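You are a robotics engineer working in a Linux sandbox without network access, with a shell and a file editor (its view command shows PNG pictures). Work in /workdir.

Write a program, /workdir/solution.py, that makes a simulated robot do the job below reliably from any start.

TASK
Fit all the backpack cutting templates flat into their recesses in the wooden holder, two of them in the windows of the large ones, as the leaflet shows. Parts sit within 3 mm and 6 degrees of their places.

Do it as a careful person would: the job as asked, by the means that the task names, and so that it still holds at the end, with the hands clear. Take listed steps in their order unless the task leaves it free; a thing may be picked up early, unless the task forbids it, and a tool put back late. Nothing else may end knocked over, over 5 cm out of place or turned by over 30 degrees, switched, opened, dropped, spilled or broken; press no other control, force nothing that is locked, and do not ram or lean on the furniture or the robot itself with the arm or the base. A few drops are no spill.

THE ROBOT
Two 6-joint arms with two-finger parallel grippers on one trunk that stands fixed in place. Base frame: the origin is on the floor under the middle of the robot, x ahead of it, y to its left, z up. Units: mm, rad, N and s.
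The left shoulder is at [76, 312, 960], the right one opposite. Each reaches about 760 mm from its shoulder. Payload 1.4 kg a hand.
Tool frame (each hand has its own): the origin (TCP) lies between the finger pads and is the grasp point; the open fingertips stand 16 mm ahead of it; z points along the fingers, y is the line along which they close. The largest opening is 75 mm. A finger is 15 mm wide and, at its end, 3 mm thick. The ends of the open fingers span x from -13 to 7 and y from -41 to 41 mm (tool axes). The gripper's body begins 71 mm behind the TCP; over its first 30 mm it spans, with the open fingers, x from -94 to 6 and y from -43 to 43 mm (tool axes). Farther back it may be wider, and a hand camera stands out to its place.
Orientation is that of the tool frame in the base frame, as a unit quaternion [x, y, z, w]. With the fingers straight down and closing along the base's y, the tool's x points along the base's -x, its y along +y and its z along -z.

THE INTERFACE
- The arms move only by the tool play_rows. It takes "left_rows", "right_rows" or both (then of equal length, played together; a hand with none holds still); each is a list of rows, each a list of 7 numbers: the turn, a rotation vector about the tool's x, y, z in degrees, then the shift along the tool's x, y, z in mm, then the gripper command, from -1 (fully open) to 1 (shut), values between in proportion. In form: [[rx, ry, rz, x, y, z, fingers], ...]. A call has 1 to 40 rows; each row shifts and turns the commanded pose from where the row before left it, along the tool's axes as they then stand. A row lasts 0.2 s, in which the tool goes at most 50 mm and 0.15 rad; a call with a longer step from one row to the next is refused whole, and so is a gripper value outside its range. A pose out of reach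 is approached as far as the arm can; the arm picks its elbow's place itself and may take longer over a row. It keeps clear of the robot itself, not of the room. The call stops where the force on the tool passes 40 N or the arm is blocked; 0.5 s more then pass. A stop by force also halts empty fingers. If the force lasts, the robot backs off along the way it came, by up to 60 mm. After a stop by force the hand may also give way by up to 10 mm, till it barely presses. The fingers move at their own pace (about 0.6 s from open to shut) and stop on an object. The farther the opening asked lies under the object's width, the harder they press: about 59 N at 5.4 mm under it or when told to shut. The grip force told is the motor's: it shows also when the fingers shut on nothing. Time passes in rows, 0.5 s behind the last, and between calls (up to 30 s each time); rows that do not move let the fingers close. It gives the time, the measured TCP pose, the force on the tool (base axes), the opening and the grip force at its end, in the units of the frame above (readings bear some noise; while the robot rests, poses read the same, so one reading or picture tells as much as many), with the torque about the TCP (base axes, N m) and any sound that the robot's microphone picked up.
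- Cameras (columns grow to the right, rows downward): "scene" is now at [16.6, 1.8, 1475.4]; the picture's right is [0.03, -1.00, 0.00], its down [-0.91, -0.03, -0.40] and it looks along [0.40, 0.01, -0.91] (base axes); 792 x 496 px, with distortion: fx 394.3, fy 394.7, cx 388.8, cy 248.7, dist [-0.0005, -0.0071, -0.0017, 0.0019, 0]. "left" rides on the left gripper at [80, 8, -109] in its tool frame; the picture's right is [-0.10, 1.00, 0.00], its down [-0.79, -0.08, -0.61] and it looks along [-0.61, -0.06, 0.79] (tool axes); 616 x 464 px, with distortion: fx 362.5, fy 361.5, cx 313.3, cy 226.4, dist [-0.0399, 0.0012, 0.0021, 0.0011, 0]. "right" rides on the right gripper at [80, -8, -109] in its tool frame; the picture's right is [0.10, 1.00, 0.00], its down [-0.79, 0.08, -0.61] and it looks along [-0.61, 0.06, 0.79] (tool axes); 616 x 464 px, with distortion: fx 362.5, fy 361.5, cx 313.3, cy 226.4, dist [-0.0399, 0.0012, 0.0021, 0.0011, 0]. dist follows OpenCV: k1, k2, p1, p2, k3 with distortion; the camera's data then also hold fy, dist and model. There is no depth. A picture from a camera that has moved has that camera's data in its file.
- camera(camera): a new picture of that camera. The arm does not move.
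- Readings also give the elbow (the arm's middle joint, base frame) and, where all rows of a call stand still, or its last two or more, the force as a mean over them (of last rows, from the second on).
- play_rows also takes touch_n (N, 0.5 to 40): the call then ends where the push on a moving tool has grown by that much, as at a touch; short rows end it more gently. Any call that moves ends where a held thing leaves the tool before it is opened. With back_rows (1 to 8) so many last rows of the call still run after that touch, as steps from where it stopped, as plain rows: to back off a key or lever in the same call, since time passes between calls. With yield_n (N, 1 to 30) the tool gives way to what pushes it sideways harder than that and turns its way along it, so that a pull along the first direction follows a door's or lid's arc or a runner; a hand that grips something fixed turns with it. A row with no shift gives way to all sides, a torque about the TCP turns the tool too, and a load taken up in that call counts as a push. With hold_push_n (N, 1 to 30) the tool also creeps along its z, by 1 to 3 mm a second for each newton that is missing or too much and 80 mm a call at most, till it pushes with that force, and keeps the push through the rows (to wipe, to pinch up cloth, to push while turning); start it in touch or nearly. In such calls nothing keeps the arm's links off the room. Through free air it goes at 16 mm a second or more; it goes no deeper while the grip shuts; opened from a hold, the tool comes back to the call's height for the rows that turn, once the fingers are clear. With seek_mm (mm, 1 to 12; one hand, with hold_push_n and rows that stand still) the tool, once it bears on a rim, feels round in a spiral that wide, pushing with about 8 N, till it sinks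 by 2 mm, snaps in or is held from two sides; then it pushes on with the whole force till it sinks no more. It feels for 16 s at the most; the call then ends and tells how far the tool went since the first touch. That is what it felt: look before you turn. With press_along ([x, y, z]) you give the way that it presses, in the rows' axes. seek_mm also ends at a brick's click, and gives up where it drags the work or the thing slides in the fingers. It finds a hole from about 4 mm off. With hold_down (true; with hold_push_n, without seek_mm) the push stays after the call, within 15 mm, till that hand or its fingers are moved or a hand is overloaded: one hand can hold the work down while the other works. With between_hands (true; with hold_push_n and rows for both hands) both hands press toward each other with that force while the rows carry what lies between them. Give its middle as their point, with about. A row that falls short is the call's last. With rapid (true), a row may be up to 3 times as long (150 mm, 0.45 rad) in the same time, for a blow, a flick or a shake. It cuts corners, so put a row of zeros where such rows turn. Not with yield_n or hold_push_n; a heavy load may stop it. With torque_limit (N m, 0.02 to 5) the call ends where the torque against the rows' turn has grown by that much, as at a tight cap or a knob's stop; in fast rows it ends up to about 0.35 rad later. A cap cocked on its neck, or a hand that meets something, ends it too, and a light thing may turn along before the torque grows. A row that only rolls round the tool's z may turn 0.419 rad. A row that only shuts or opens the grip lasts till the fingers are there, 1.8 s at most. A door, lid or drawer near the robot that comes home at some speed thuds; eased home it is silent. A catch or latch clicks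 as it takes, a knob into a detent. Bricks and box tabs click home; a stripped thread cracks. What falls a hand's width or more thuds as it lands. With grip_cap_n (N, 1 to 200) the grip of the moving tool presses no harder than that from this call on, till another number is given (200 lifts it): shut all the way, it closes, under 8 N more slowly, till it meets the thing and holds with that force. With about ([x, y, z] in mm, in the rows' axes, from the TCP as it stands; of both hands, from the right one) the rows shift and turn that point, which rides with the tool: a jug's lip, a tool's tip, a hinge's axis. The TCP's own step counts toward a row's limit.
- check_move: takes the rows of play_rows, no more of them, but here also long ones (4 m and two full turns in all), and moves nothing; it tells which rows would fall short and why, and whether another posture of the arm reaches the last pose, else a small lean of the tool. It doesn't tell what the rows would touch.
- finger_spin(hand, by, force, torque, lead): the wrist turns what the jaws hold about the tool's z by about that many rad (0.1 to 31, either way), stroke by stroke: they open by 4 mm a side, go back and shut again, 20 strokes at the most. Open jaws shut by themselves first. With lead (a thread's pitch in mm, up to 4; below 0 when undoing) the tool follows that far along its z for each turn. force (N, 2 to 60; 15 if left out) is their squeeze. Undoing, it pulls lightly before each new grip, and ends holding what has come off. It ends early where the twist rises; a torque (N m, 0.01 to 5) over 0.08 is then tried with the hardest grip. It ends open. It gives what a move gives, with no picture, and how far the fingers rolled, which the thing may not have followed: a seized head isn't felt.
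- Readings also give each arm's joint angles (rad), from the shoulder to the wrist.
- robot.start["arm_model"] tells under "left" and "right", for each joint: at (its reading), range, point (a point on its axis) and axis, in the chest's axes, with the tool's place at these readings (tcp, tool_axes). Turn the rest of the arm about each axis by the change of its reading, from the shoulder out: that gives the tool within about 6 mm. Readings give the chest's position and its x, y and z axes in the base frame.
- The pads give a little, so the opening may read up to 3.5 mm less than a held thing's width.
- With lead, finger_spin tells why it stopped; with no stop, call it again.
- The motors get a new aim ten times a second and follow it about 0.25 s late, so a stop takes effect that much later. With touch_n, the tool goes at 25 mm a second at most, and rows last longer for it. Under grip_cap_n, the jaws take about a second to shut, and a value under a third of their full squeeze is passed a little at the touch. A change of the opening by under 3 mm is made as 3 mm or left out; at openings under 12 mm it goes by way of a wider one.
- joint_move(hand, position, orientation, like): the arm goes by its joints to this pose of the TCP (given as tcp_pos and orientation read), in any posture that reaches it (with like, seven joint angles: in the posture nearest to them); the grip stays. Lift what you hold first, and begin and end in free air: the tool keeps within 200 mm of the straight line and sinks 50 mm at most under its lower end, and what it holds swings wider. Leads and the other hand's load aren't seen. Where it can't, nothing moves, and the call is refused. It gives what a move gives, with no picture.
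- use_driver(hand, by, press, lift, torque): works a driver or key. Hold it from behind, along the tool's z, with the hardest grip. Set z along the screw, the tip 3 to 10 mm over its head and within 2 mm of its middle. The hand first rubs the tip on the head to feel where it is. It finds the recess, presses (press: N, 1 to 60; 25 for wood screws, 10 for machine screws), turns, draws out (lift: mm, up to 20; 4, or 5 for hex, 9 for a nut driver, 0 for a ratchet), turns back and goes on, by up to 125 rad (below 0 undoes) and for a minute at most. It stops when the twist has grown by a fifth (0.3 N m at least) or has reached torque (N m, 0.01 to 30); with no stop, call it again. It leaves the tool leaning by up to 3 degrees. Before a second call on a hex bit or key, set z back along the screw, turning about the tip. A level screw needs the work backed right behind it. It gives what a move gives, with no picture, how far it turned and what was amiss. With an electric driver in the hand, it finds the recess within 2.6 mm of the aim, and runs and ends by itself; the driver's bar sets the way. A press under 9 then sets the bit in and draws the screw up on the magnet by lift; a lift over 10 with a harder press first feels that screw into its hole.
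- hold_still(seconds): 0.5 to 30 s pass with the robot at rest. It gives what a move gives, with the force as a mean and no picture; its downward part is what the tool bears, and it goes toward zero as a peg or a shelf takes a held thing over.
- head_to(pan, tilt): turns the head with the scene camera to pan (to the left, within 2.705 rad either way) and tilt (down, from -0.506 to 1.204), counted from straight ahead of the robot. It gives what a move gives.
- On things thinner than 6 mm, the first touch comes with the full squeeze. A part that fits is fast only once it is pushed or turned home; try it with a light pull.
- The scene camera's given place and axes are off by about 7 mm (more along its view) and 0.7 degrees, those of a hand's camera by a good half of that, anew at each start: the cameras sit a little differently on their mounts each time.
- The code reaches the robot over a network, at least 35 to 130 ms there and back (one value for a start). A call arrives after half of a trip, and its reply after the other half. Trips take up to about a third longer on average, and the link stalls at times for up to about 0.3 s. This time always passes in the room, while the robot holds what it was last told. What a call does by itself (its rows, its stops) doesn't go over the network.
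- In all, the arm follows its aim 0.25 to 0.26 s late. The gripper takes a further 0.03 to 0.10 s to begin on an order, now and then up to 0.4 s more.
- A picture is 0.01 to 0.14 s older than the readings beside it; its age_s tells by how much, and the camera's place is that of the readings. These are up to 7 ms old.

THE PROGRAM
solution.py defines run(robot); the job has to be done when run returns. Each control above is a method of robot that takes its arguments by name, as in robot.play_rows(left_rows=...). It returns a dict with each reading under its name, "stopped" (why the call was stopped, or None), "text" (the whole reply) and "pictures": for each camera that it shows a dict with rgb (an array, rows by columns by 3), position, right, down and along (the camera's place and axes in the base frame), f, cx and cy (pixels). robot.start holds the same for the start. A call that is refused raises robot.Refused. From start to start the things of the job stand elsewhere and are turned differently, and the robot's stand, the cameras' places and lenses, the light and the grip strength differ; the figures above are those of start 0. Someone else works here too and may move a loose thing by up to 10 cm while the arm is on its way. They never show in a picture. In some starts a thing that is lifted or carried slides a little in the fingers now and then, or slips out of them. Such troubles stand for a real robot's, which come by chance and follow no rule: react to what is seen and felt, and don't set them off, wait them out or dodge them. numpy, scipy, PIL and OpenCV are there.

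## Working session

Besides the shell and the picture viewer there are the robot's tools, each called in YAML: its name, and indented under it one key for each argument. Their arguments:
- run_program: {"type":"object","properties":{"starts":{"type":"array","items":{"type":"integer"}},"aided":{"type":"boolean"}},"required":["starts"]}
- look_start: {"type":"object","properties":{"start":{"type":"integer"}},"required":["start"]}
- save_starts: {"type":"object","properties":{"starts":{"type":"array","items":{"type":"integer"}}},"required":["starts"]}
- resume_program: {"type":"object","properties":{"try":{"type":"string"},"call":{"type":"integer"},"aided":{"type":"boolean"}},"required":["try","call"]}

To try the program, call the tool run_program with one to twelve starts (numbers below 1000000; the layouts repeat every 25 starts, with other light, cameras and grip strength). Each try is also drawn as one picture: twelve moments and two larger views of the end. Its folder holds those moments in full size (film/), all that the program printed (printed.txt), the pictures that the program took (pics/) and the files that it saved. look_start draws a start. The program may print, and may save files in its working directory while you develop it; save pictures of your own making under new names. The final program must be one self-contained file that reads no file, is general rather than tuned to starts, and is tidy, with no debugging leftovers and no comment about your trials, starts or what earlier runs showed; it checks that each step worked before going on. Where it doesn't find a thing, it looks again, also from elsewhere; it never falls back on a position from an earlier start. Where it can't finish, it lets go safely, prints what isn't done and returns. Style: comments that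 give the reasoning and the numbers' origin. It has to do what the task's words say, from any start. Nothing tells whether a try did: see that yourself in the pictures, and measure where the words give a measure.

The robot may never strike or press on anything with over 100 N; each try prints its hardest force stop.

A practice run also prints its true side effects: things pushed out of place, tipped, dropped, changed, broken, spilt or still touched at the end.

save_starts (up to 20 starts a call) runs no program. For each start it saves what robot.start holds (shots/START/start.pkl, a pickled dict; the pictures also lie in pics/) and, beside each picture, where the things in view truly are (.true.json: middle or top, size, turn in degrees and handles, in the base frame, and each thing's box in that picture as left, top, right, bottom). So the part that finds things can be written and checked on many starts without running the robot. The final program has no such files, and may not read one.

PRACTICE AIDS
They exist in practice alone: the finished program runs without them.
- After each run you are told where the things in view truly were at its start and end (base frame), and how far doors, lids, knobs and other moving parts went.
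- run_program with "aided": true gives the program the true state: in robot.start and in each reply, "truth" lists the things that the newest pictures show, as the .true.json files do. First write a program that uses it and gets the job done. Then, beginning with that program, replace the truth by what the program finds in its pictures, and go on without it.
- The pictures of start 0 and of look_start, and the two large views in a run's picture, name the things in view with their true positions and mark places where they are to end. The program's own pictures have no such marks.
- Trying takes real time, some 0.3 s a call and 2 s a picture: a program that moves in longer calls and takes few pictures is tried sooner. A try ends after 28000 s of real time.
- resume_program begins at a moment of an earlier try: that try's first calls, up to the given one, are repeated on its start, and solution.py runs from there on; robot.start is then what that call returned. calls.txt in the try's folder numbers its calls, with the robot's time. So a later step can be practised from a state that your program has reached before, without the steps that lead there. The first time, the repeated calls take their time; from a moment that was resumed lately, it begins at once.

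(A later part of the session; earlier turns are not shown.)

```bash
cd /workdir; python dev/s.py 033_start112; grep -n "lash" runs/033_start112/out.txt | head -90; cat src/p4_room.py
```

```text
033_start112: st st st st st st st st
 p34 427s front panel R23: STOP@85 <front panel: the right arm was stopped: stopped in> st
 p37 453s front panel R23: D0.6 I0.4
 p43 498s back panel L38: set0
 p46 549s back panel R-7: D0.2 I0.4 st st f f f f f f f f f f f f f f f f f f f f f f st st st st f f f f f f f st st st st st st st st st st st st st st st st st st st st st st st st st st st st st st <lash patch: it is nowhere to be seen>
 p117 1113s front pocket R0: D-0.3 I0.2
 p123 1162s left gusset R38: set1
 p126 1201s left gusset L-15: set0
 p129 1244s left gusset L-22: D0.1 I0.6
 p135 1284s right gusset L15: set0
 p138 1315s right gusset R-7: D1.0 I0.7
 p144 1368s left strap L-22: D2.8 D3.3 D-0.9 I0.6
 p152 1434s right strap R-7: D-0.0 I0.6
 p158 1487s handle L38: set0
 p161 1532s handle R0: D-0.9 I0.5
 p167 1586s side pocket R-7 lean45: D4.2 D1.6 D0.1 I0.7
 p175 1637s bag floor L-22: D2.1 D0.8 I0.7 I0.7 I0.6 I0.6 I0.2 I0.4 I0.5 I0.5 I0.7 I0.5 I0.7 st st f f f f f st st f f f f f f f f f f f f f f f f st st st st f f f f f f f f st st st st st st st st st st st st st st st st <lash patch: it is nowhere to be seen> I0.7 I0.6 I0.6 I0.2 I0.5 I0.7 I0.5 I0.7 I0.5 I0.7 f f f st st f f f f st st f f f f f f f f st st st st f f f f f f f f f f f f f f st st st st st st st st st st st st st st <lash patch: it is nowhere to be seen> I0.7 I0.7 I0.5 I0.2 I0.5 I0.6 I0.5 I0.6 I0.4 I0.7 <Not in place: lash patch> END 3062s p346 real 3333 cpu 1278
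28:[30 81s p13]   scan lash patch 0.17 (122, array([ 425., -155.,  779.]))
39:[32 110s p14]   scan lash patch 0.19 (88, array([ 459., -484.,  774.]))
50:[34 142s p15]   scan lash patch 0.24 (95, array([ 477., -494.,  756.]))
59:[36 168s p16]   scan lash patch 0.22 (133, array([ 608., -384.,  776.]))
68:[38 192s p17]   scan lash patch 0.24 (124, array([ 583., -476.,  778.]))
76:[40 211s p18]   scan lash patch 0.21 (125, array([ 587., -477.,  772.]))
84:[42 228s p19]   scan lash patch 0.23 (104, array([ 464., -497.,  768.]))
92:[45 256s p20]   scan lash patch 0.15 (101, array([316.,  18., 756.]))
100:[47 276s p21]   scan lash patch 0.26 (138, array([471., 191., 779.]))
107:[49 292s p22]   scan lash patch 0.19 (49, array([595., 186., 774.]))
113:[51 310s p23]   scan lash patch 0.21 (108, array([654.,  72., 761.]))
118:[53 323s p24]   scan lash patch 0.19 (134, array([595., 192., 787.]))
123:[55 339s p25]   scan lash patch 0.16 (116, array([467., 254., 779.]))
127:[57 354s p26]   scan lash patch 0.25 (131, array([518., 299., 774.]))
131:[59 368s p27]   study lash patch 0.21 (array([434.  , 221.86, 776.96]), 135)
132:[61 376s p28]   study lash patch 0.2 (array([435.99, 172.45, 775.02]), 92)
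200:[154 606s p53]   study lash patch 0.1 (array([494.39, 244.05, 778.31]), 79)
201:[156 611s p54]   study lash patch 0.21 (array([551.62, 289.57, 769.37]), 54)
203:[158 620s p55]   scan lash patch 0.25 (137, array([552., 293., 775.]))
204:[160 628s p56]   scan lash patch 0.17 (155, array([527., 285., 783.]))
205:[162 634s p57]   scan lash patch 0.0 False
206:[164 637s p58]   scan lash patch 0.16 (136, array([599., 259., 780.]))
207:[166 644s p59]   scan lash patch 0.22 (119, array([445., 294., 777.]))
208:[168 651s p60]   scan lash patch 0.16 (105, array([355., 483., 754.]))
209:[170 660s p61]   scan lash patch 0.15 (87, array([400.,  37., 770.]))
210:[172 667s p62]   scan lash patch 0.14 (132, array([608., 168., 775.]))
211:[174 674s p63]   scan lash patch 0.16 (127, array([613., 181., 773.]))
212:[176 678s p64]   scan lash patch 0.13 (109, array([716., 462., 766.]))
213:[178 685s p65]   scan lash patch 0.2 (94, array([435., 104., 777.]))
214:[180 694s p66]   scan lash patch 0.07 (0, array([718., 104., 741.]))
215:[183 707s p67]   scan lash patch 0.18 (83, array([436.,  10., 796.]))
216:[185 715s p68]   scan lash patch 0.14 (114, array([590., -41., 800.]))
217:[187 720s p69]   scan lash patch 0.21 (69, array([433.,  13., 790.]))
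218:[189 728s p70]   scan lash patch 0.2 (85, array([439., -85., 788.]))
219:[191 736s p71]   scan lash patch 0.2 (53, array([ 631., -137.,  751.]))
220:[193 745s p72]   scan lash patch 0.11 (103, array([ 316., -158.,  754.]))
221:[195 753s p73]   scan lash patch 0.12 (135, array([ 593., -279.,  777.]))
222:[197 760s p74]   scan lash patch 0.19 (97, array([ 649., -325.,  760.]))
223:[199 769s p75]   scan lash patch 0.17 (144, array([ 404., -338.,  771.]))
224:[201 777s p76]   scan lash patch 0.32 (104, array([ 477., -495.,  755.]))
225:[203 784s p77]   study lash patch 0.27 (array([ 476.15, -494.61,  753.3 ]), 109)
226:[205 792s p78]   study lash patch 0.28 (array([ 473.32, -498.39,  767.08]), 136)
228:[207 802s p79]   study lash patch 0.21 (array([ 416.23, -453.93,  780.2 ]), 144)
230:[209 811s p80]   study lash patch 0.22 (array([ 456.43, -492.65,  766.28]), 112)
232:[211 819s p81]   scan lash patch 0.23 (134, array([ 605., -445.,  779.]))
233:[213 827s p82]   scan lash patch 0.21 (106, array([ 519., -478.,  779.]))
234:[215 835s p83]   scan lash patch 0.22 (104, array([ 644., -323.,  761.]))
235:[217 842s p84]   scan lash patch 0.24 (115, array([ 473., -495.,  763.]))
236:[219 849s p85]   scan lash patch 0.22 (103, array([ 582., -480.,  777.]))
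237:[221 857s p86]   scan lash patch 0.26 (113, array([ 466., -494.,  767.]))
238:[223 864s p87]   scan lash patch 0.23 (94, array([ 735., -666.,  755.]))
239:[225 869s p88]   study lash patch 0.29 (array([ 476.72, -494.07,  753.78]), 101)
240:[227 877s p89]   study lash patch 0.34 (array([ 470.41, -495.34,  759.75]), 113)
242:[229 885s p90]   study lash patch 0.2 (array([ 520.26, -468.06,  780.1 ]), 128)
244:[231 894s p91]   study lash patch 0.19 (array([ 489.  , -465.09,  781.71]), 131)
246:[234 906s p92]   study lash patch 0.21 (array([492.85, 305.52, 773.21]), 103)
247:[236 911s p93]   study lash patch 0.2 (array([554.1 , 287.13, 783.59]), 131)
249:[239 925s p94]   study lash patch 0.21 (array([ 585.55, -464.69,  784.01]), 144)
250:[241 932s p95]   study lash patch 0.31 (array([ 602.18, -425.45,  781.89]), 133)
252:[243 941s p96]   study lash patch 0.2 (array([ 552.53, -427.93,  770.47]), 88)
254:[245 949s p97]   study lash patch 0.19 (array([ 597.6 , -432.12,  776.81]), 144)
256:[247 958s p98]   study lash patch 0.25 (array([ 603.11, -460.76,  781.54]), 133)
257:[249 966s p99]   study lash patch 0.2 (array([ 602.36, -440.3 ,  784.42]), 130)
259:[251 975s p100]   study lash patch 0.18 (array([ 553.36, -425.08,  774.78]), 93)
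261:[253 984s p101]   study lash patch 0.21 (array([ 563.62, -467.07,  784.08]), 146)
263:[255 994s p102]   study lash patch 0.16 (array([ 740.41, -656.52,  753.61]), 45)
264:[257 998s p103]   study lash patch 0.09 (array([ 738.83, -663.64,  762.13]), 105)
265:[259 1003s p104]   study lash patch 0.3 (array([ 602.54, -394.24,  783.12]), 132)
266:[261 1008s p105]   study lash patch 0.26 (array([ 626.42, -347.02,  779.54]), 75)
268:[263 1018s p106]   study lash patch 0.22 (array([ 570.93, -325.31,  782.94]), 88)
270:[265 1026s p107]   study lash patch 0.18 (array([ 603.43, -333.67,  780.9 ]), 91)
272:[267 1033s p108]   study lash patch 0.22 (array([ 647.28, -323.49,  758.29]), 101)
273:[269 1040s p109]   study lash patch 0.34 (array([ 619.11, -316.8 ,  778.55]), 123)
275:[272 1052s p110]   study lash patch 0.19 (array([429.52, 312.74, 776.  ]), 84)
276:[274 1059s p111]   study lash patch 0.16 (array([455.53, 298.15, 776.06]), 119)
277:[277 1068s p112]   study lash patch 0.29 (array([ 477.51, -492.33,  757.55]), 100)
278:[279 1076s p113]   study lash patch 0.34 (array([ 475.17, -495.12,  756.83]), 113)
280:[281 1084s p114]   study lash patch 0.25 (array([ 579.88, -426.85,  773.31]), 102)
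282:[283 1094s p115]   study lash patch 0.22 (array([ 479.72, -501.14,  751.32]), 76)
284:[286 1110s p116]   study lash patch 0.24 (array([655.38,  77.45, 761.69]), 80)
285:[288 1113s p117]   study lash patch 0.23 (array([663.63,  64.94, 762.22]), 124)
288:[288 1113s p117] PRINT lash patch: it is nowhere to be seen
532:[591 1816s p203]   study lash patch 0.16 (array([409.43,   3.28, 784.68]), 149)
533:[593 1824s p204]   study lash patch 0.2 (array([438.08,   7.76, 786.46]), 147)
535:[596 1841s p205]   scan lash patch 0.17 (126, array([627.,  61., 785.]))
536:[598 1849s p206]   scan lash patch 0.23 (119, array([433.,  52., 786.]))
537:[601 1865s p207]   scan lash patch 0.19 (87, array([400.,  57., 774.]))
538:[603 1872s p208]   scan lash patch 0.2 (95, array([442., 108., 775.]))
539:[606 1888s p209]   scan lash patch 0.26 (43, array([473.,  15., 786.]))
540:[609 1904s p210]   study lash patch 0.33 (array([465.22,  15.95, 783.25]), 33)


# ------------------------------------------------------------------------------------ the room

def hull_cloud(corners, spacing):
    """Points on the surface of a convex body, about `spacing` apart."""
    corners = np.array(corners, float)
    points = []
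    for a, b, c in corners[ConvexHull(corners).simplices]:
        n = int(max(norm(b - a), norm(c - a), norm(c - b)) / spacing) + 1
        points += [a + (b - a) * i / n + (c - a) * j / n for i in range(n + 1) for j in range(n + 1 - i)]
    points = np.r_[corners, points]
    first = np.unique((points / spacing).round(), axis=0, return_index=True)[1]
    return points[np.union1d(first, np.arange(len(corners)))]


TIP_CLOUD, ROOT_CLOUD = hull_cloud(FINGER_HULLS[0], 5), hull_cloud(FINGER_HULLS[1], 14)
# Boxes round the gripper's body (as the robot's description gives it), the camera, and the wrist's motors.
BODY_CLOUD = np.concatenate([hull_cloud(grid(*box), 30) for box in (
    ((-94, 7), (-43, 43), (-101, -62)), ((72, 106), (-22, 22), (-136, -100)), ((-85, 0), (-42, 42), (-270, -101)))])


def hand_clouds(opening):
    """Points on the ends of the fingers, and on the rest of the hand."""
    roots = both_fingers(ROOT_CLOUD[ROOT_CLOUD[:, 2] < -12], opening)
    return np.concatenate(both_fingers(TIP_CLOUD, opening)), np.concatenate(roots + [BODY_CLOUD])


class Room:
    """Height maps of the work place.

    `ground` is table, board and holder, `footing` the part of it that surely bears a thing, and
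    `near` and `far` are all that stands in the way, widened by 2 and by 10 mm.
    """

    CELL, ORIGIN, SHAPE = 2.0, np.array([0.0, -1000.0]), (600, 1000)

    def __init__(self, holder, board, leaflet, templates):
        self.cells = self.ORIGIN + self.CELL * grid(*map(np.arange, self.SHAPE)).reshape(self.SHAPE + (2,))
        self.board, self.leaflet, self.table = board, leaflet, board[2, 3] - BOARD_HEIGHT
        self.levels = holder.pose[2, 3], board[2, 3], self.table
        self.ground = np.full(self.SHAPE, self.table, "f4")
        self.ground[(np.abs(self.local(board)) < BOARD_SIZE / 2).all(-1)] = board[2, 3]
        xy = self.local(holder.pose)
        on_holder = (np.abs(xy) < HOLDER_SIZE / 2).all(-1)
        self.ground[on_holder] = holder.pose[2, 3]
        footing, things = self.ground.copy(), self.ground.copy()
        for t in holder.templates:
            if not t.seated:
                footing[on_holder] -= PLATE * (t.recess.outside(xy[on_holder]) < 0)
        # The leaflet is known only from the scene camera, so it gets a margin of 15 to 20 mm.
        x, y = np.moveaxis(self.local(leaflet) + [0, 20], -1, 0)
        behind = (np.abs(x) < LEAFLET_SIZE[0] / 2 + 15) & (y > 0)
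        things[behind] = np.maximum(things[behind], self.table + np.minimum(y[behind] / np.tan(LEAFLET_LEAN), 300))
        for t in templates:
            if t.pose is not None:
                body = carry(t.pose, np.r_[t.points, at_height(t.face, PLATE), [(0, 0, KNOB_TOP)]])
                np.maximum.at(things, self.index(body), body[:, 2])
        self.footing = cv2.erode(footing, disc(3))
        self.near, self.far = cv2.dilate(things, disc(3)), cv2.dilate(things, disc(11))
        # Points on bare board and table, for the white balance.
        xy = grid(np.arange(-450, 451, 10.0), np.arange(-140, 141, 10.0))
        around = carry(board, at_height(xy, 0))
        self.plain = around[self.far[self.index(around)] < board[2, 3] + 1]

    def local(self, pose):
        """The map's cells in a level frame."""
        return (self.cells - pose[:2, 3]) @ pose[:2, :2]

    def index(self, points):
        cell = np.clip(((points[..., :2] - self.ORIGIN) / self.CELL).round().astype(int), 0, np.array(self.SHAPE) - 1)
        return cell[..., 0], cell[..., 1]

    def height(self, points):
        return self.ground[self.index(points)]

    def may_lie(self, point):
        """Whether a point is on the table within a hand's length of the board, and not on the leaflet."""
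        x, y, _ = carry(inv(self.board), point[None])[0]
        aside, behind, _ = carry(inv(self.leaflet), point[None])[0]
        return abs(x) < 620 and -200 < y < 260 and (behind < 0 or abs(aside) > LEAFLET_SIZE[0] / 2 + 10)

    def above(self, poses, cloud, heights):
        """For each pose, the least height of a body's points above a map."""
        points = carry(poses, cloud)
        return (points[..., 2] - heights[self.index(points)]).min(-1)

    def clearance(self, tools, opening):
        """Free height under the ends of the fingers, and under the rest of the hand."""
        tips, rest = hand_clouds(opening)
        return self.above(tools, tips, self.near), self.above(tools, rest, self.far)

    def way_out(self, t):
        """The shortest step that draws a template clear of the board, which has a gap under its edges."""
        plate = carry(inv(self.board) @ t.pose, t.plate_points)
        low = plate[plate[:, 2] < -BOARD_HEIGHT / 2, :2]
        ways = rot(2, np.arange(4) * np.pi / 2)[:, :2, 0]
        steps = (np.abs(ways) @ BOARD_SIZE / 2 + 8 - low @ ways.T).max(0, initial=0)
        return self.board[:3, :2] @ ways[steps.argmin()] * min(steps.min(), t.size)

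    def resting_places(self, t, attitude):
        """Poses in this attitude that board or holder bear safely, with 10 mm free all round."""
        x, y, turn = grid(np.arange(-380, 381, 12.0), np.arange(-95, 96, 12.0), np.arange(0, 360, 15) * DEG).T
        body = np.r_[t.plate_points[::3], at_height(t.face[::3], 0), t.knob_points[::3]]
        body = carry(attitude, body)
        poses = self.board @ shift(x, y, 0) @ rot(2, turn)
        cells = self.index(carry(poses, body))
        level = self.far[cells].max(1)
        borne = self.footing[cells] > level[:, None] - 1
        good = borne.all(1)
        if lean(attitude) == 0:
            # A flat plate may bridge and overhang, if it is borne on every side of its middle.
            sides = (body - t.middle) @ rot(2, np.arange(8) * np.pi / 4)[:, :3, 0].T > 0.3 * t.size
            good |= (borne.astype("f4") @ sides > 1).all(1)
        good &= level > self.table + 1
        return shift(0, 0, level[good] - self.board[2, 3] - body[:, 2].min()) @ poses[good] @ attitude
```

View /workdir/runs/033_start112/film.png

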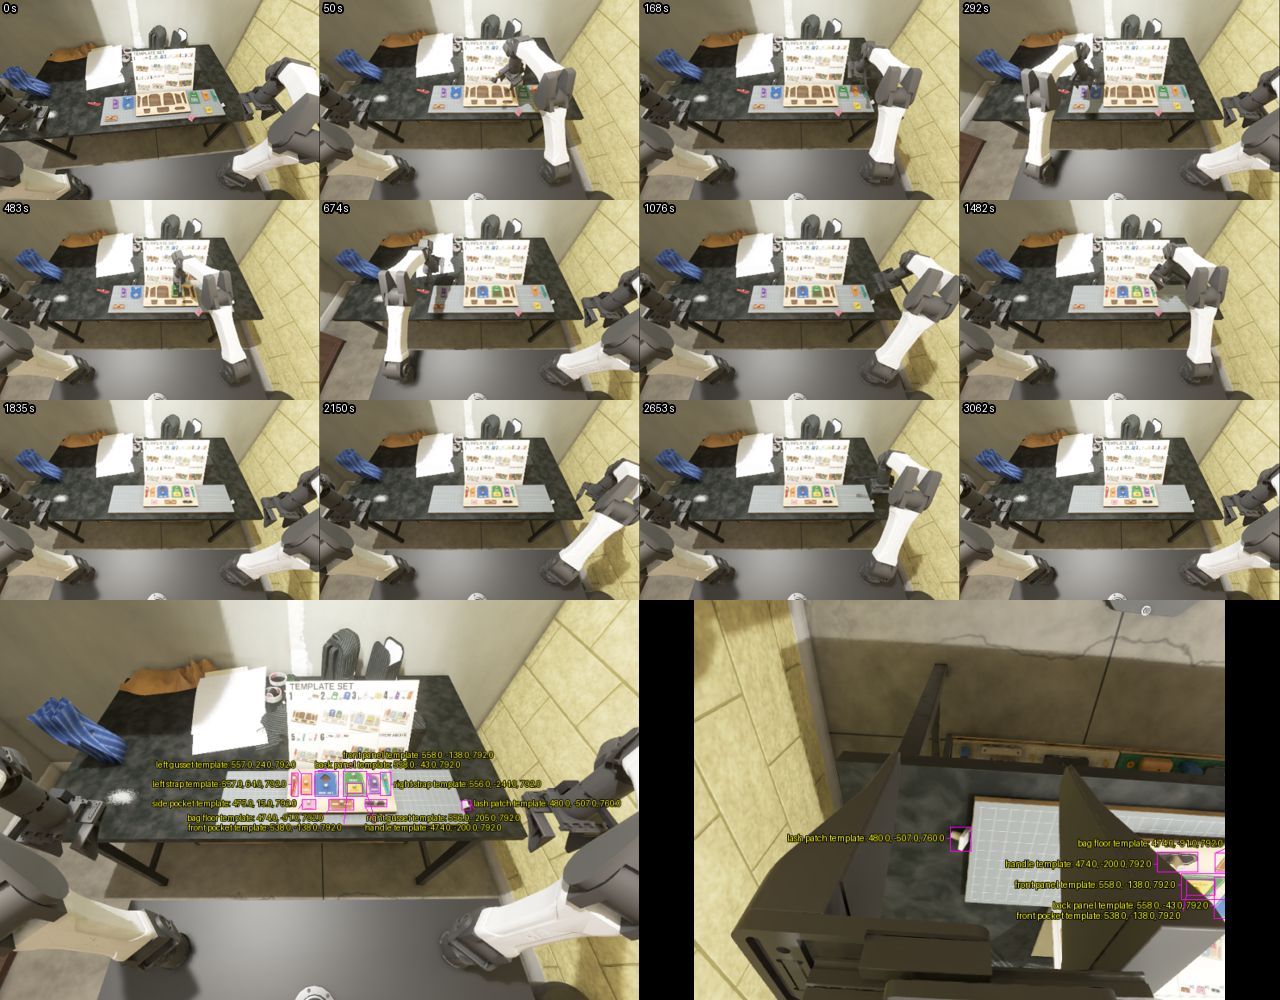

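```bash
cd /workdir; cat dev/rl.py; cat dev/lib.py; sed -n 220,245p runs/033_start112/out.txt; cat src/p3_vision.py
```

```text
exec(open('/workdir/dev/lib.py').read())
def load(run):
    L=pickle.load(open(f'/workdir/runs/{run}/log.pkl','rb'))
    for e in L:
        e['pic']['rgb']=cv2.imdecode(e['pic']['rgb'],1)
    return {e['n']:e for e in L}
def crop(e,box=(200,120,420,330),sc=2):
    x0,y0,x1,y1=box
    im=cv2.resize(e['pic']['rgb'][y0:y1,x0:x1],None,fx=sc,fy=sc,interpolation=cv2.INTER_CUBIC)[::-1,::-1].copy()
    cv2.putText(im,str(e['n']),(5,20),0,.7,(255,255,0),2);return im
def rebuild(e):
    j=Job.__new__(Job);j.templates=make_templates();j.holder=Holder(j.templates);j.holder.pose=e['holder'];j.board=e['board'];j.leaflet=e['leaflet']
    for t,(p,s) in zip(j.templates,e['parts']): t.pose,t.seated=p,s
    a=Arm.__new__(Arm);a.name=e['h'];a.side=1 if a.name=='left' else -1
    for k in 'mount opening joints errors doubt finer in_hand width'.split(): setattr(a,k,e[k])
    a.held=next((t for t in j.templates if t.name==e['held']),None);j.arms=[a];j.busy=a
    def look():
        v=View(e['pic']);v.pose=e['pose'];return v
    a.look=look
    return j,a
def truth_of(e,name):
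    return next((q for q in e['truth'] or [] if q['name'].startswith(name)),None)
import sys,glob,pickle,time
for f in sorted(glob.glob('/workdir/src/p[0-9]*.py')): exec(compile(open(f).read(),f,'exec'))
np.set_printoptions(precision=2,suppress=True,linewidth=170)
K6=np.array([1,1,1,DEG,DEG,DEG])
def sixd(T): return to_six(T)/K6
def draw(v,T,edges,step=1.5,sc=2,im=None,flip=True):
    if im is None: im=cv2.resize(v.rgb,None,fx=sc,fy=sc,interpolation=cv2.INTER_CUBIC)
    P=edges(inv(T[None])[:,:3,3],step)[0][0];uv=v.project(carry(T,P));d,st,w,_,_=v.measure(T[None],edges,2,step)
    for a,w_,s_,d_ in zip(uv,w[0],st[0],d[0]):
        if w_>0: cv2.circle(im,tuple(((a+.5)*sc*16-8).astype(int)),12+2*sc,(0,255,0) if s_>.5 and abs(d_)<1 else (255,0,0),-1,cv2.LINE_AA,4)
    return im
def mont(ims,cols,f,flip=False):
    H=max(i.shape[0] for i in ims);W=max(i.shape[1] for i in ims)
    ims=[np.pad(i[::-1,::-1] if flip else i,((0,H-i.shape[0]),(0,W-i.shape[1]),(0,0))) for i in ims]
    while len(ims)%cols: ims.append(ims[0]*0)
    cv2.imwrite(f,np.vstack([np.hstack(ims[i:i+cols]) for i in range(0,len(ims),cols)])[:,:,::-1])
def read_pose(r,h):
    T=shift(r[h+'_tcp_pos']);T[:3,:3]=Rotation.from_quat(r[h+'_orientation']).as_matrix();return T
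import json
def truth_list(s):
    return json.load(open(glob.glob(f'/workdir/shots/{s}/pics/*scene*.true.json')[0]))['things']
def holder_true(s):
    t=[t for t in truth_list(s) if t['name'].startswith('back panel')][0]['centre'];return shift(t[0]-32,t[1]-232,786)@rot(2,-np.pi/2)
def flat_true(t,tr_):
    c=np.r_[(t.rim.max(0)+t.rim.min(0))/2,12];return shift(tr_['centre'])@rot(2,np.radians(tr_['yaw']+90)-np.pi/2)@shift(-c)
def log(*a): pass
[193 745s p72]   scan lash patch 0.11 (103, array([ 316., -158.,  754.]))
[195 753s p73]   scan lash patch 0.12 (135, array([ 593., -279.,  777.]))
[197 760s p74]   scan lash patch 0.19 (97, array([ 649., -325.,  760.]))
[199 769s p75]   scan lash patch 0.17 (144, array([ 404., -338.,  771.]))
[201 777s p76]   scan lash patch 0.32 (104, array([ 477., -495.,  755.]))
[203 784s p77]   study lash patch 0.27 (array([ 476.15, -494.61,  753.3 ]), 109)
[205 792s p78]   study lash patch 0.28 (array([ 473.32, -498.39,  767.08]), 136)
[205 792s p78]   agree 0.27 0.26 113 108
[207 802s p79]   study lash patch 0.21 (array([ 416.23, -453.93,  780.2 ]), 144)
[207 802s p79]   agree 0.27 0.26 113 108
[209 811s p80]   study lash patch 0.22 (array([ 456.43, -492.65,  766.28]), 112)
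[209 811s p80]   agree 0.27 0.26 113 108
[211 819s p81]   scan lash patch 0.23 (134, array([ 605., -445.,  779.]))
[213 827s p82]   scan lash patch 0.21 (106, array([ 519., -478.,  779.]))
[215 835s p83]   scan lash patch 0.22 (104, array([ 644., -323.,  761.]))
[217 842s p84]   scan lash patch 0.24 (115, array([ 473., -495.,  763.]))
[219 849s p85]   scan lash patch 0.22 (103, array([ 582., -480.,  777.]))
[221 857s p86]   scan lash patch 0.26 (113, array([ 466., -494.,  767.]))
[223 864s p87]   scan lash patch 0.23 (94, array([ 735., -666.,  755.]))
[225 869s p88]   study lash patch 0.29 (array([ 476.72, -494.07,  753.78]), 101)
[227 877s p89]   study lash patch 0.34 (array([ 470.41, -495.34,  759.75]), 113)
[227 877s p89]   agree 0.34 0.17 113 113
[229 885s p90]   study lash patch 0.2 (array([ 520.26, -468.06,  780.1 ]), 128)
[229 885s p90]   agree 0.34 0.17 113 113
[231 894s p91]   study lash patch 0.19 (array([ 489.  , -465.09,  781.71]), 131)
[231 894s p91]   agree 0.34 0.17 113 113

# --------------------------------------------------------------------------------------- vision

def sample(image, uv):
    """Interpolated values of an image at any array of pixel positions, zero outside it."""
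    flat = uv.reshape(-1, 2).astype("f4")
    rows = np.r_[flat, np.zeros((-len(flat) % 2048, 2), "f4")].reshape(-1, 2048, 2)
    values = cv2.remap(image, rows, None, cv2.INTER_LINEAR)
    return values.reshape((-1,) + image.shape[2:])[:len(flat)].reshape(uv.shape[:-1] + image.shape[2:])


def blur(image, sigma):
    return cv2.GaussianBlur(image.astype("f4"), (0, 0), sigma)


def disc(diameter):
    return cv2.getStructuringElement(cv2.MORPH_ELLIPSE, (int(diameter) | 1,) * 2)


class View:
    """A picture, with a mask of the pixels that nothing known hides."""

    def __init__(self, picture, thinnest=5):
        self.picture, self.rgb = picture, picture["rgb"]
        # On a log scale an edge is as strong in shadow as in light; the 30 keeps grain out of black.
        self.log = np.log(blur(self.rgb, 0.6) + 30)
        # The board's grid and the stitching are thin light lines; steps are sought with them wiped out.
        self.solid = cv2.morphologyEx(self.log, cv2.MORPH_OPEN, disc(thinnest))
        dx, dy = (cv2.Sobel(self.solid, -1, *order) for order in ((1, 0), (0, 1)))
        xx, xy, yy = (blur(m.sum(2), 1.0) for m in (dx * dx, dx * dy, dy * dy))
        self.grain = np.stack([xx - yy, 2 * xy], -1) / (xx + yy + 1e-6)[..., None]
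        self.contrast = np.sqrt((xx + yy) / 3) / 4
        self.free = np.ones(self.rgb.shape[:2], "f4")
        self.pose = shift(picture["position"])
        axes = np.stack([picture["right"], picture["down"], picture["along"]], 1)
        self.pose[:3, :3] = Rotation.from_matrix(axes).as_matrix()

    def project(self, points):
        """Pixels of points in the camera's frame. Points behind it land far outside the picture."""
        p = self.picture
        depth = np.maximum(points[..., 2], 1)
        x, y = np.clip(points[..., 0] / depth, -2, 2), np.clip(points[..., 1] / depth, -2, 2)
        x = np.where(depth > 1, x, 2)
        k1, k2, p1, p2, k3 = p.get("dist", (0,) * 5)
        r2 = np.minimum(x * x + y * y, 2.5)
        radial = 1 + r2 * (k1 + r2 * (k2 + r2 * k3))
        return np.stack([p["f"] * (x * radial + 2 * p1 * x * y + p2 * (r2 + 2 * x * x)) + p["cx"],
                         p.get("fy", p["f"]) * (y * radial + p1 * (r2 + 2 * y * y) + 2 * p2 * x * y) + p["cy"]], -1)

    def pixels(self, world_points):
        """Pixels of points in the world."""
        return self.project(carry(inv(self.pose), world_points))

    def ray(self, uv):
        """The direction in the world that a pixel looks along."""
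        p = self.picture
        ray = np.r_[(uv - [p["cx"], p["cy"]]) / p["f"], 1]
        ray[:2] += (uv - self.project(100 * ray)) / p["f"]
        return self.pose[:3, :3] @ ray

    def hide(self, points, margin=2):
        """Mask the hull of points given in the camera's frame."""
        points = points[points[:, 2] > 10]
        if len(points) > 2:
            hull = cv2.convexHull(self.project(points).round().astype("i4"))
            cv2.fillConvexPoly(self.free, hull, 0)
            cv2.polylines(self.free, [hull], True, 0, 2 * margin)

    def measure(self, T, edges, reach, step):
        """For poses T of a model in the camera's frame, seek each edge point within `reach` pixels.

        Gives the offsets found, how clear each edge is (0 to 1), the points' weights, and the
        derivative of the offsets by a small move of the model in its own frame.
        """
        points, directions, kinds, weights = edges(inv(T)[:, :3, 3], step)
        seen = carry(T, points)
        uv = self.project(seen)
        directions = directions @ transposed(T[:, :3, :3])
        along = unit(self.project(seen + 0.1 * directions) - uv)
        weights = weights * np.sqrt(1.001 - (directions * unit(seen)).sum(-1) ** 2)   # foreshortening
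        across = np.stack([-along[..., 1], along[..., 0]], -1)
        hidden = np.minimum(sample(self.free, uv + 2 * across), sample(self.free, uv - 2 * across)) < 0.99
        live = (weights > 0) & ~hidden
        offset, clear = np.zeros(live.shape), np.zeros(live.shape)
        if live.any():
            offset[live], clear[live] = self.seek_edges(uv[live], across[live], (kinds + 0 * live)[live], reach)
        depth = np.maximum(seen[..., 2:], 10)
        gradient = np.concatenate([across, -(across * seen[..., :2]).sum(-1, keepdims=True) / depth], -1)
        gradient = gradient * self.picture["f"] / depth @ T[:, :3, :3]
        slope = np.concatenate([gradient, np.cross(points, gradient)], -1)
        return offset, clear, weights * live, slope, weights.sum(1)

    def seek_edges(self, uv, across, kinds, reach):
        """Search across each edge point: the offset in pixels of the best edge of its kind, and how clear it is."""
        steps = np.arange(-reach - 3, reach + 4, dtype="f4")
        line = uv.astype("f4")[:, None] + across.astype("f4")[:, None] * steps[:, None]
        solid = kinds <= ANY_STEP
        colour = np.empty(line.shape[:2] + (3,), "f4")
        for which, image in ((solid, self.solid), (~solid, self.log)):
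            if which.any():
                colour[which] = sample(image, line[which])
        grey = (colour[..., 0] + colour[..., 1] + colour[..., 2]) / 3
        response = grey[:, 3:-1] - grey[:, 1:-3]
        pick = kinds == ANY_STEP
        change = colour[pick, 3:-1] - colour[pick, 1:-3]
        response[pick] = np.sqrt(np.einsum("ijk,ijk->ij", change, change) / 3)
        for kind, sign in ((LIGHT_LINE, 1), (DARK_LINE, -1)):
            g = sign * grey[kinds == kind]
            rise, fall = g[:, 2:-2] - g[:, :-4], g[:, 2:-2] - g[:, 4:]
            response[kinds == kind] = np.minimum((rise + fall) / 2, 3 * np.maximum(np.minimum(rise, fall), 0) + 0.03)
        steps, middle = steps[3:-3], response[:, 1:-1]
        peak = (middle >= response[:, :-2]) & (middle > response[:, 2:]) & (sample(self.free, line[:, 3:-3]) > 0.99)
        # Beyond about 6 % of contrast, nearness counts for more than strength.
        merit = np.maximum(middle, 0) * peak
        merit = merit / (merit + 0.06) * np.exp(-0.5 * (steps / reach) ** 2)
        best, rows = merit.argmax(1), np.arange(len(uv))
        a, b, c = (response[rows, best + k] for k in range(3))
        offset = steps[best] + np.clip(0.5 * (a - c) / np.minimum(a - 2 * b + c, -1e-6), -0.5, 0.5)
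        # A step counts only if it runs the model's way: `grain` holds its doubled angle.
        doubled = np.stack([across[:, 0] ** 2 - across[:, 1] ** 2, 2 * across[:, 0] * across[:, 1]], -1)
        parallel = (sample(self.grain, uv + offset[:, None] * across) * doubled).sum(1)
        parallel = np.where(solid, np.clip((parallel - 0.7 + 0.1 * reach) / 0.25, 0, 1), 1)
        # Up to 1.5 % of contrast may be the camera's grain; from 6.5 % on an edge is beyond doubt.
        return offset, np.clip((b - 0.015) / 0.05, 0, 1) * parallel * (merit.max(1) > 0)

    def score(self, T, edges, step, tolerance=0.7):
        """The share of a model's visible edges that lie where they belong, and the share that is visible."""
        offset, clear, weights, _, whole = self.measure(T, edges, 3, step)
        hits = weights * clear * np.exp(-0.5 * (offset / tolerance) ** 2)
        # Hidden edges count a little against it, so that a model can't score by hiding.
        return hits.sum(1) / (0.9 * weights.sum(1) + 0.1 * whole + 1), weights.mean(1)

    def fit(self, T, edges, reaches, step, prior, anchor=None):
        """Draw poses T onto the picture's edges; `prior` is the inverse covariance about `anchor`."""
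        anchor = T if anchor is None else anchor
        for reach in reaches:
            offset, clear, weights, slope, _ = self.measure(T, edges, reach, step)
            pull = (to_six(inv(anchor) @ T) @ prior)[..., None]
            move, noise = np.zeros((len(T), 6, 1)), 0.25 * reach
            for _ in range(3):   # least squares, in which points that caught a wrong edge lose their weight
                miss = (offset - (slope @ move)[..., 0]) / noise
                weighted = transposed(slope * (weights * clear / (1 + miss ** 2) ** 2 / noise ** 2 / 2)[..., None])
                move = np.linalg.solve(weighted @ slope + prior, weighted @ offset[..., None] - pull)
            T = T @ to_pose(move[..., 0])
        return T

    def sift(self, guesses, anchors, edges, prior, reaches, step, judge):
        """Fit many guesses coarsely: the poses, and what `judge` makes of their scores."""
        poses, merits = [], []
        for i in range(0, len(guesses), 200):
            poses.append(self.fit(guesses[i:i + 200], edges, reaches, step, prior, anchors[i:i + 200]))
            merits.append(judge(poses[-1], *self.score(poses[-1], edges, step, 1.2)))
        return np.concatenate(poses), np.concatenate(merits)

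    def best_fit(self, guesses, edges, prior, anchor=None, step=1.5, judge=lambda T, share, visible: share):
        """Fit many guesses coarsely and the best few finely: the best pose and its score."""
        anchors = guesses if anchor is None else np.broadcast_to(anchor, guesses.shape)
        for keep, reaches, spacing in ((40, (8, 8, 6, 4), 3 * step), (6, (5, 4, 3), 2 * step)):
            if len(guesses) > keep:
                guesses, merits = self.sift(guesses, anchors, edges, prior, reaches, spacing, judge)
                order = np.argsort(-merits)[:keep]
                guesses, anchors = guesses[order], anchors[order]
        T = self.fit(guesses, edges, (4, 3, 2, 2), step, prior, anchors)
        scores = judge(T, *self.score(T, edges, step))
        best = scores.argmax()
        return T[best], scores[best]

    def refit(self, edges, expected, possible, count, step=1.5):
        """Fit a model whose pose in the world is roughly known; `possible` are samples of what it may be."""
        camera = inv(self.pose)
        prior = np.linalg.inv(np.cov(to_six(inv(expected) @ possible).T))
        guesses = camera @ np.r_[expected[None], possible[:count]]
        T, score = self.best_fit(guesses, edges, prior, camera @ expected, step)
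        return self.pose @ T, score


class Stereo(View):
    """Pictures from several sides, fitted as one. Its poses are given in the frame that theirs are in."""

    def __init__(self, views):
        self.views, self.pose = views, np.eye(4)

    def measure(self, T, edges, reach, step):
        *parts, whole = zip(*(view.measure(inv(view.pose) @ T, edges, reach, step) for view in self.views))
        return *(np.concatenate(part, 1) for part in parts), sum(whole)


def find_mount(view, nominal, opening):
    """The camera's true place on the hand, from the outline of the open fingers."""
    # A mount is off by about 2 mm sideways, 4 mm along the view and 0.2 degrees; three times that is searched.
    steps = np.arange(-6, 7, 2.0)
    guesses = inv(nominal @ shift(grid(steps, steps, np.arange(-12, 13, 4.0))))
    T, score = view.best_fit(guesses, finger_edges(opening), firm(spread(4, 0.2)), inv(nominal))
    return inv(T), score


def holder_likeness(view, holder, T):
    """For poses T in the camera's frame, the correlation of the picture with the holder's pattern."""
    grey, out = blur(view.log.mean(2), 1.0), []
    for i in range(0, len(T), 1000):
        uv = view.project(carry(T[i:i + 1000], holder.face))
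        weight = (sample(view.free, uv) > 0.99) + 1e-6
        share = weight.mean(1)
        weight /= weight.sum(1, keepdims=True)
        a, b = (v - (weight * v).sum(1, keepdims=True) for v in (sample(grey, uv), holder.shade))
        out.append((weight * a * b).sum(1) * np.minimum(1, share / 0.3)
                   / np.sqrt(((weight * a * a).sum(1) + 0.01) * ((weight * b * b).sum(1) + 0.01)))
    return np.concatenate(out)


def search_holder(view, holder, guesses, jitter):
    """Breed the likeliest of many rough poses; `jitter` holds typical errors of theirs."""
    for scale in (0.5, 0.35, 0.25, 0.15, 0.1, 0):
        guesses = guesses[np.argsort(-holder_likeness(view, holder, guesses))[:50]]
        if scale:
            guesses = np.r_[guesses, np.repeat(guesses, 20, 0) @ to_pose(scale * RNG.permutation(jitter)[:1000])]
    return guesses[:24]
```

```bash
cd /workdir; cat src/p2_shapes.py
```

```text
# --------------------------------------------------------------------------------------- shapes
# All sizes were measured in close pictures of the set. An outline is a list of corners
# (x, y, radius), counter-clockwise. The holder's frame has its origin in the middle of its top
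# face, x along its length and y toward the row of tall recesses.

PLATE, KNOB_TOP, KNOB_RADIUS = 6.0, 24.0, 6.0   # the recesses are as deep as a plate is thick
GAP = 0.72                                      # between a template and the wall of its recess
STITCH_INSET = 3.0
HOLDER_SIZE, HOLDER_HEIGHT = np.array([352.0, 176.0]), 18.0
BOARD_SIZE, BOARD_HEIGHT = np.array([800.0, 220.0]), 18.0        # the cutting board under the holder
LEAFLET_SIZE, LEAFLET_LEAN = np.array([420.0, 297.0]), 27 * DEG  # it stands behind the board, leaning back

# What a point of a model looks like across its edge.
FALLING, ANY_STEP, LIGHT_LINE, DARK_LINE = range(4)
WHITE, BLACK = "white", "black"


class Outline:
    """A convex polygon with rounded corners."""

    def __init__(self, corners, grow=0.0):
        corners = np.array(corners, float)
        self.along = unit(np.roll(corners[:, :2], -1, 0) - corners[:, :2])
        self.out = np.c_[self.along[:, 1], -self.along[:, 0]]
        before = np.roll(self.out, 1, 0)
        mitre = (before + self.out) / (1 + (before * self.out).sum(1))[:, None]
        self.radius = np.maximum(corners[:, 2] + grow, 0.01)
        self.centre = corners[:, :2] + (grow - self.radius)[:, None] * mitre
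        fine, normal = self.sample(1.5)
        self.normals, first = np.unique(normal.round(3), axis=0, return_index=True)
        self.limits = (fine[first] * self.normals).sum(1)

    def sample(self, step):
        """Evenly spaced points on the outline and their outward normals."""
        angle = np.unwrap(np.arctan2(*np.r_[self.out[-1:], self.out].T[::-1]))
        ends = np.c_[angle[:-1], angle[1:]]
        sides = ((np.roll(self.centre, -1, 0) - self.centre) * self.along).sum(1)
        run = np.r_[0, np.cumsum(np.c_[self.radius * np.diff(angle), np.maximum(sides, 1e-6)].ravel())]
        count = max(8, round(run[-1] / step))
        s = (np.arange(count) + 0.5) * run[-1] / count
        piece = np.searchsorted(run, s) - 1
        i, straight = piece // 2, piece % 2
        a = np.interp(s, run, np.r_[ends.ravel(), angle[-1]])
        normal = np.c_[np.cos(a), np.sin(a)]
        slide = straight * (s - run[piece])
        return self.centre[i] + self.radius[i, None] * normal + slide[:, None] * self.along[i], normal

    def outside(self, xy):
        """Distance from the outline, below zero inside it."""
        return (xy @ self.normals.T - self.limits).max(-1)


def rectangle(size, radius):
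    return Outline([(x * size[0] / 2, y * size[1] / 2, radius) for x, y in ((-1, -1), (1, -1), (1, 1), (-1, 1))])


def moved(corners, dx, dy):
    return [(x + dx, y + dy, r) for x, y, r in corners]


def mirrored(corners):
    return [(-x, y, r) for x, y, r in corners[::-1]]


def tangents(normal):
    """Level directions along an outline, from its normals."""
    return at_height(np.stack([-normal[..., 1], normal[..., 0]], -1), 0)


def joined(count, pieces):
    """Stack pieces (points, directions, kind, weights) of an edge model for `count` poses."""
    sizes = [p[0].shape[-2] for p in pieces]
    points, directions = (np.concatenate([np.broadcast_to(p[k], (count, n, 3)) for p, n in zip(pieces, sizes)], 1)
                          for k in (0, 1))
    weights = np.concatenate([np.broadcast_to(p[3], (count, n)) for p, n in zip(pieces, sizes)], 1)
    return points, directions, np.repeat([p[2] for p in pieces], sizes), weights.astype(float)


class Template:
    """One template. Its frame lies on its underside, with z along the knob.

    `corners`, `knob` and `window` are given about a point that belongs at `slot` in the holder.
    It fits there in so many `turns`. `host` is the panel in whose window it goes.
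    """

    def __init__(self, name, colour, corners, knob, slot, window=None, turns=1, stitch=LIGHT_LINE, host=None):
        self.name, self.colour, self.turns, self.stitch_kind, self.host = name, colour, turns, stitch, host
        self.corners = moved(corners, -knob[0], -knob[1])
        self.outline = Outline(self.corners)
        self.stitch = Outline(self.corners, -STITCH_INSET)
        self.window = window and Outline(moved(window, -knob[0], -knob[1]), GAP)
        self.seat = shift(slot[0] + knob[0], slot[1] + knob[1], -PLATE)
        self.recess = Outline(moved(corners, *slot), GAP)
        # Points on the face (3 mm apart), within the plate (about 90, to test its colour), and on the edges.
        xy = grid(*[np.arange(-80, 80, 3.0) + 1.5] * 2)
        self.face = xy[self.covers(xy)]
        self.middle = np.r_[self.face.mean(0), PLATE / 2]
        xy = grid(*[np.arange(-80, 80, np.sqrt(len(self.face) / 10))] * 2)
        xy = xy[self.covers(xy, -0.3)]
        self.inner = at_height(xy, 1 + (PLATE - 2) * (np.arange(len(xy)) % 2)[:, None])
        self.rim = self.outline.sample(3)[0]
        self.size = norm(self.rim - self.middle[:2]).max()
        ring = KNOB_RADIUS * rot(2, np.arange(12) * np.pi / 6)[:, :2, 0]
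        self.plate_points = np.r_[at_height(self.rim, 0), at_height(self.rim, PLATE)]
        self.knob_points = np.concatenate([at_height(ring, z) for z in (PLATE, 12, 18, KNOB_TOP)])
        self.points = np.r_[self.plate_points, self.knob_points]
        self.hull = ConvexHull(self.points)
        self.samples, self.grasps = {}, None
        self.pose = None      # where it was last seen or put, in the world; None while it is lost
        self.hints = []       # places where it may be, each as (merit, point)
        self.failures = []    # tool poses with which it could not be taken or seated
        self.seated = False

    def place(self, pose):
        """Where the middle of its plate is at a pose."""
        return carry(pose, self.middle[None])[0]

    def covers(self, xy, margin=0.0):
        inside = self.outline.outside(xy) < margin
        return inside & (self.window.outside(xy) > -margin) if self.window else inside

    def attitudes(self, count):
        """Random ways to lie other than flat: leaning on an edge, or toppled onto a face of the hull."""
        a, b, c = np.moveaxis(self.points[self.hull.simplices], 1, 0)
        normals = self.hull.equations[:, :3]
        area = norm(np.cross(b - a, c - a)) * (normals[:, 2] > -0.9)
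        toppled = normals[RNG.choice(len(area), count // 2, p=area / area.sum())]
        tilt = np.r_[np.arccos(-toppled[:, 2]), RNG.uniform(8, 65, count // 2) * DEG]
        toward = np.r_[np.arctan2(toppled[:, 1], toppled[:, 0]), RNG.uniform(0, 2 * np.pi, count // 2)]
        return RNG.permutation(rot(2, RNG.uniform(0, 2 * np.pi, len(tilt))) @ rot(1, tilt) @ rot(2, -toward))

    def edges(self, eye, step, upper=1.0, lower=1.0):
        """The edges that show from each of the points `eye`, given in the template's frame.

        `upper` and `lower` weigh the plate's two rims against the stitching and the knob.
        """
        if step not in self.samples:
            spacing = step * np.sqrt(self.size / 30)
            rims = [self.outline.sample(spacing)]
            if self.window:
                xy, normal = self.window.sample(spacing)
                rims.append((xy, -normal))
            ring = rot(2, np.linspace(0, 2 * np.pi, max(8, round(38 / step)), endpoint=False))[:, :2, 0]
            self.samples[step] = [np.concatenate(a) for a in zip(*rims)], self.stitch.sample(spacing), ring
        (rim, out), (seam, seam_out), ring = self.samples[step]
        height = eye[:, 2:]
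        facing = ((eye[:, None, :2] - rim) * out).sum(-1) > 0
        above, below = height > PLATE, height < 0
        across = tangents(unit(eye[:, None, :2]))[..., :2] * KNOB_RADIUS
        levels = np.arange(PLATE + 4, KNOB_TOP - 1, step)[:, None]
        flanks = np.concatenate([at_height(s * across + 0 * levels, levels) for s in (1, -1)], 1)
        # An edge against the background always shows; one between two faces only in some light.
        points, directions, kinds, weights = joined(len(eye), [
            (at_height(rim, PLATE), tangents(out), ANY_STEP, upper * np.where(above & facing, 0.3, above | facing)),
            (at_height(rim, 0), tangents(out), ANY_STEP, lower * np.where(below & facing, 0.3, below | facing)),
            (at_height(seam, PLATE), tangents(seam_out), self.stitch_kind, unit(eye)[:, 2:] > 0.25),
            (at_height(ring * KNOB_RADIUS, KNOB_TOP - 0.2), tangents(ring), ANY_STEP,
             0.6 * ((height > KNOB_TOP) | (eye[:, :2] @ ring.T > 0))),
            (flanks, np.array([0, 0, 1.0]), ANY_STEP, 0.6 * (np.abs(unit(eye)[:, 2:]) < 0.9))])
        # Leave out what the knob hides of the plate and, seen from below, what the plate hides of the knob.
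        sight = unit(eye[:, None] - points)
        on_knob = points[..., 2] > PLATE + 1
        nearest = -(points[..., :2] * sight[..., :2]).sum(-1) / (norm(sight[..., :2]) ** 2 + 1e-6)
        nearest = np.clip(nearest, 0, (KNOB_TOP + 1 - points[..., 2]) / np.maximum(sight[..., 2], 1e-3))
        passing = points + nearest[..., None] * sight
        behind_knob = ~on_knob & (norm(passing[..., :2]) < KNOB_RADIUS + 1) & (passing[..., 2] > PLATE - 1)
        weights[behind_knob] = 0
        if (height < PLATE).any():
            down = (PLATE / 2 - points[..., 2]) / np.minimum(sight[..., 2], -1e-3)
            crossing = (points + down[..., None] * sight)[on_knob][:, :2]
            weights[on_knob] *= ~self.covers(crossing, 1.5)
        return points, directions, kinds, weights

    def top_edges(self, eye, step):
        """What shows of a template that is sunk in its recess."""
        return self.edges(eye, step, lower=0)

    def marks(self, eye, step):
        """Stitching and knob, which tell a template from an empty recess of its shape."""
        return self.edges(eye, step, upper=0, lower=0)


def make_templates():
    """The set, in the order of the leaflet. A colour is a hue in degrees and a strength, see CHROMA."""
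    gusset = [(-18, -45, 3), (18, -45, 3), (18, 45, 3), (-18, 24.5, 8)]
    strap = [(-11, -50, 3), (2, -50, 3), (11, 34, 3), (-11, 50, 3)]
    patch = [(0, -19, 3.5), (19, 0, 3.5), (0, 19, 3.5), (-19, 0, 3.5)]
    pocket = [(-25, -20, 3), (25, -20, 3), (25, 20, 15), (-25, 20, 15)]
    handle = [(-26, -11, 2), (26, -11, 2), (36, 0, 2), (26, 11, 2), (-26, 11, 2), (-36, 0, 2)]
    front = Template("front panel", (173, 0.3), [(-39, -52, 10), (39, -52, 10), (31, 52, 20), (-31, 52, 20)],
                     (0, 26), (48, 26), window=moved(pocket, 0, -19))
    back = Template("back panel", (-114, 0.27), [(-39, -52, 3), (39, -52, 3), (39, 52, 26), (-39, 52, 26)],
                    (0, -20), (-48, 26), window=moved(patch, 0, 22))
    return [
        front, back,
        Template("lash patch", WHITE, patch, (0, 0), (-48, 48), turns=4, stitch=DARK_LINE, host=back),
        Template("front pocket", (83, 0.65), pocket, (0, 0), (48, 7), stitch=DARK_LINE, host=front),
        Template("left gusset", (65, 0.7), gusset, (0, -6), (-115, 26)),
        Template("right gusset", (-38, 0.22), mirrored(gusset), (0, -6), (115, 26)),
        Template("left strap", (36, 0.62), strap, (-1, 10), (-154, 26)),
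        Template("right strap", (-153, 0.5), mirrored(strap), (1, 10), (154, 26)),
        Template("handle", BLACK, handle, (0, 0), (110, -58), turns=2),
        Template("side pocket", (3, 0.22), [(-17, -17, 8), (17, -17, 8), (22, 17, 2), (-22, 17, 2)],
                 (0, 0), (-105, -58), stitch=DARK_LINE),
        Template("bag floor", (54, 0.3), [(-39, -19, 14), (39, -19, 14), (39, 19, 3), (-39, 19, 3)],
                 (0, 0), (0, -58))]


class Holder:
    """The holder's edges, and points on its light top and in its dark recesses."""

    def __init__(self, templates):
        self.outline, self.templates = rectangle(HOLDER_SIZE, 6), templates
        self.cut = [t for t in templates if not t.host]
        xy = grid(np.arange(-173, 174, 7.2), np.arange(-84, 85, 7.0))
        distance = np.min([t.recess.outside(xy) for t in self.cut], 0)
        clear = np.abs(distance) > 1.5
        self.face, self.shade = at_height(xy[clear], 0), np.sign(distance[clear])
        self.pose = None

    def edges(self, eye, step):
        xy, out = self.outline.sample(step)
        facing = ((eye[:, None, :2] - xy) * out).sum(-1) > 0
        pieces = [(at_height(xy, 0), tangents(out), ANY_STEP, np.where(facing, 0.3, 0.7))]
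        for t in self.cut:
            xy, out = t.recess.sample(step)
            wall_hidden = ((eye[:, None, :2] - xy) * out).sum(-1) > 0
            pieces.append((at_height(xy, 0), tangents(out), FALLING, np.where(wall_hidden, 1.0, 0.5)))
        return joined(len(eye), pieces)


def sheet_edges(size):
    """The outline of a light rectangle on a darker ground."""
    xy, out = rectangle(size, 1).sample(8)
    return lambda eye, step: joined(len(eye), [(at_height(xy, 0), tangents(-out), FALLING, 1)])


# One finger in the tool frame, with y counted from its pad. The first list follows its outline
# as the hand camera sees it; the others are hulls of its lower and upper half.
FINGER_OUTLINE = np.array([(7.2, 22.15, -46.3), (7.0, 7.45, -10.5), (7.1, 2.53, 16.8), (6.4, 0.07, 16.2),
                           (-3.8, 0.1, 16.3), (-16.4, 0, 1.5), (-41.5, 1.6, -26.5)])
FINGER_WAIST = [(x, y, -10.5) for x in (7, -28) for y in (0, 7.5)]
FINGER_HULLS = [np.array(FINGER_WAIST + [(x, y, 16.5) for x in (7, -4.2) for y in (0, 2.6)]),
                np.array(FINGER_WAIST + [(7, 22.5, -46), (7, 25.5, -56), (7, 25, -66), (7, 0, -66), (-56, 0, -36),
                                         (-94, 0, -53), (-94, 25, -60)])]


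def both_fingers(points, opening):
    return [(points + [0, opening / 2, 0]) * [1, side, 1] for side in (1, -1)]


def finger_edges(opening):
    """The edge model of both fingers, with a point about every 2 mm."""
    pieces = []
    for line in both_fingers(FINGER_OUTLINE, opening):
        for a, b, count in zip(line, line[1:], (24, 14, 2, 5, 10, 14)):
            pieces.append((np.linspace(a, b, count + 2)[1:-1], unit(b - a), ANY_STEP, 1))
    return lambda eye, step: joined(len(eye), pieces)
```

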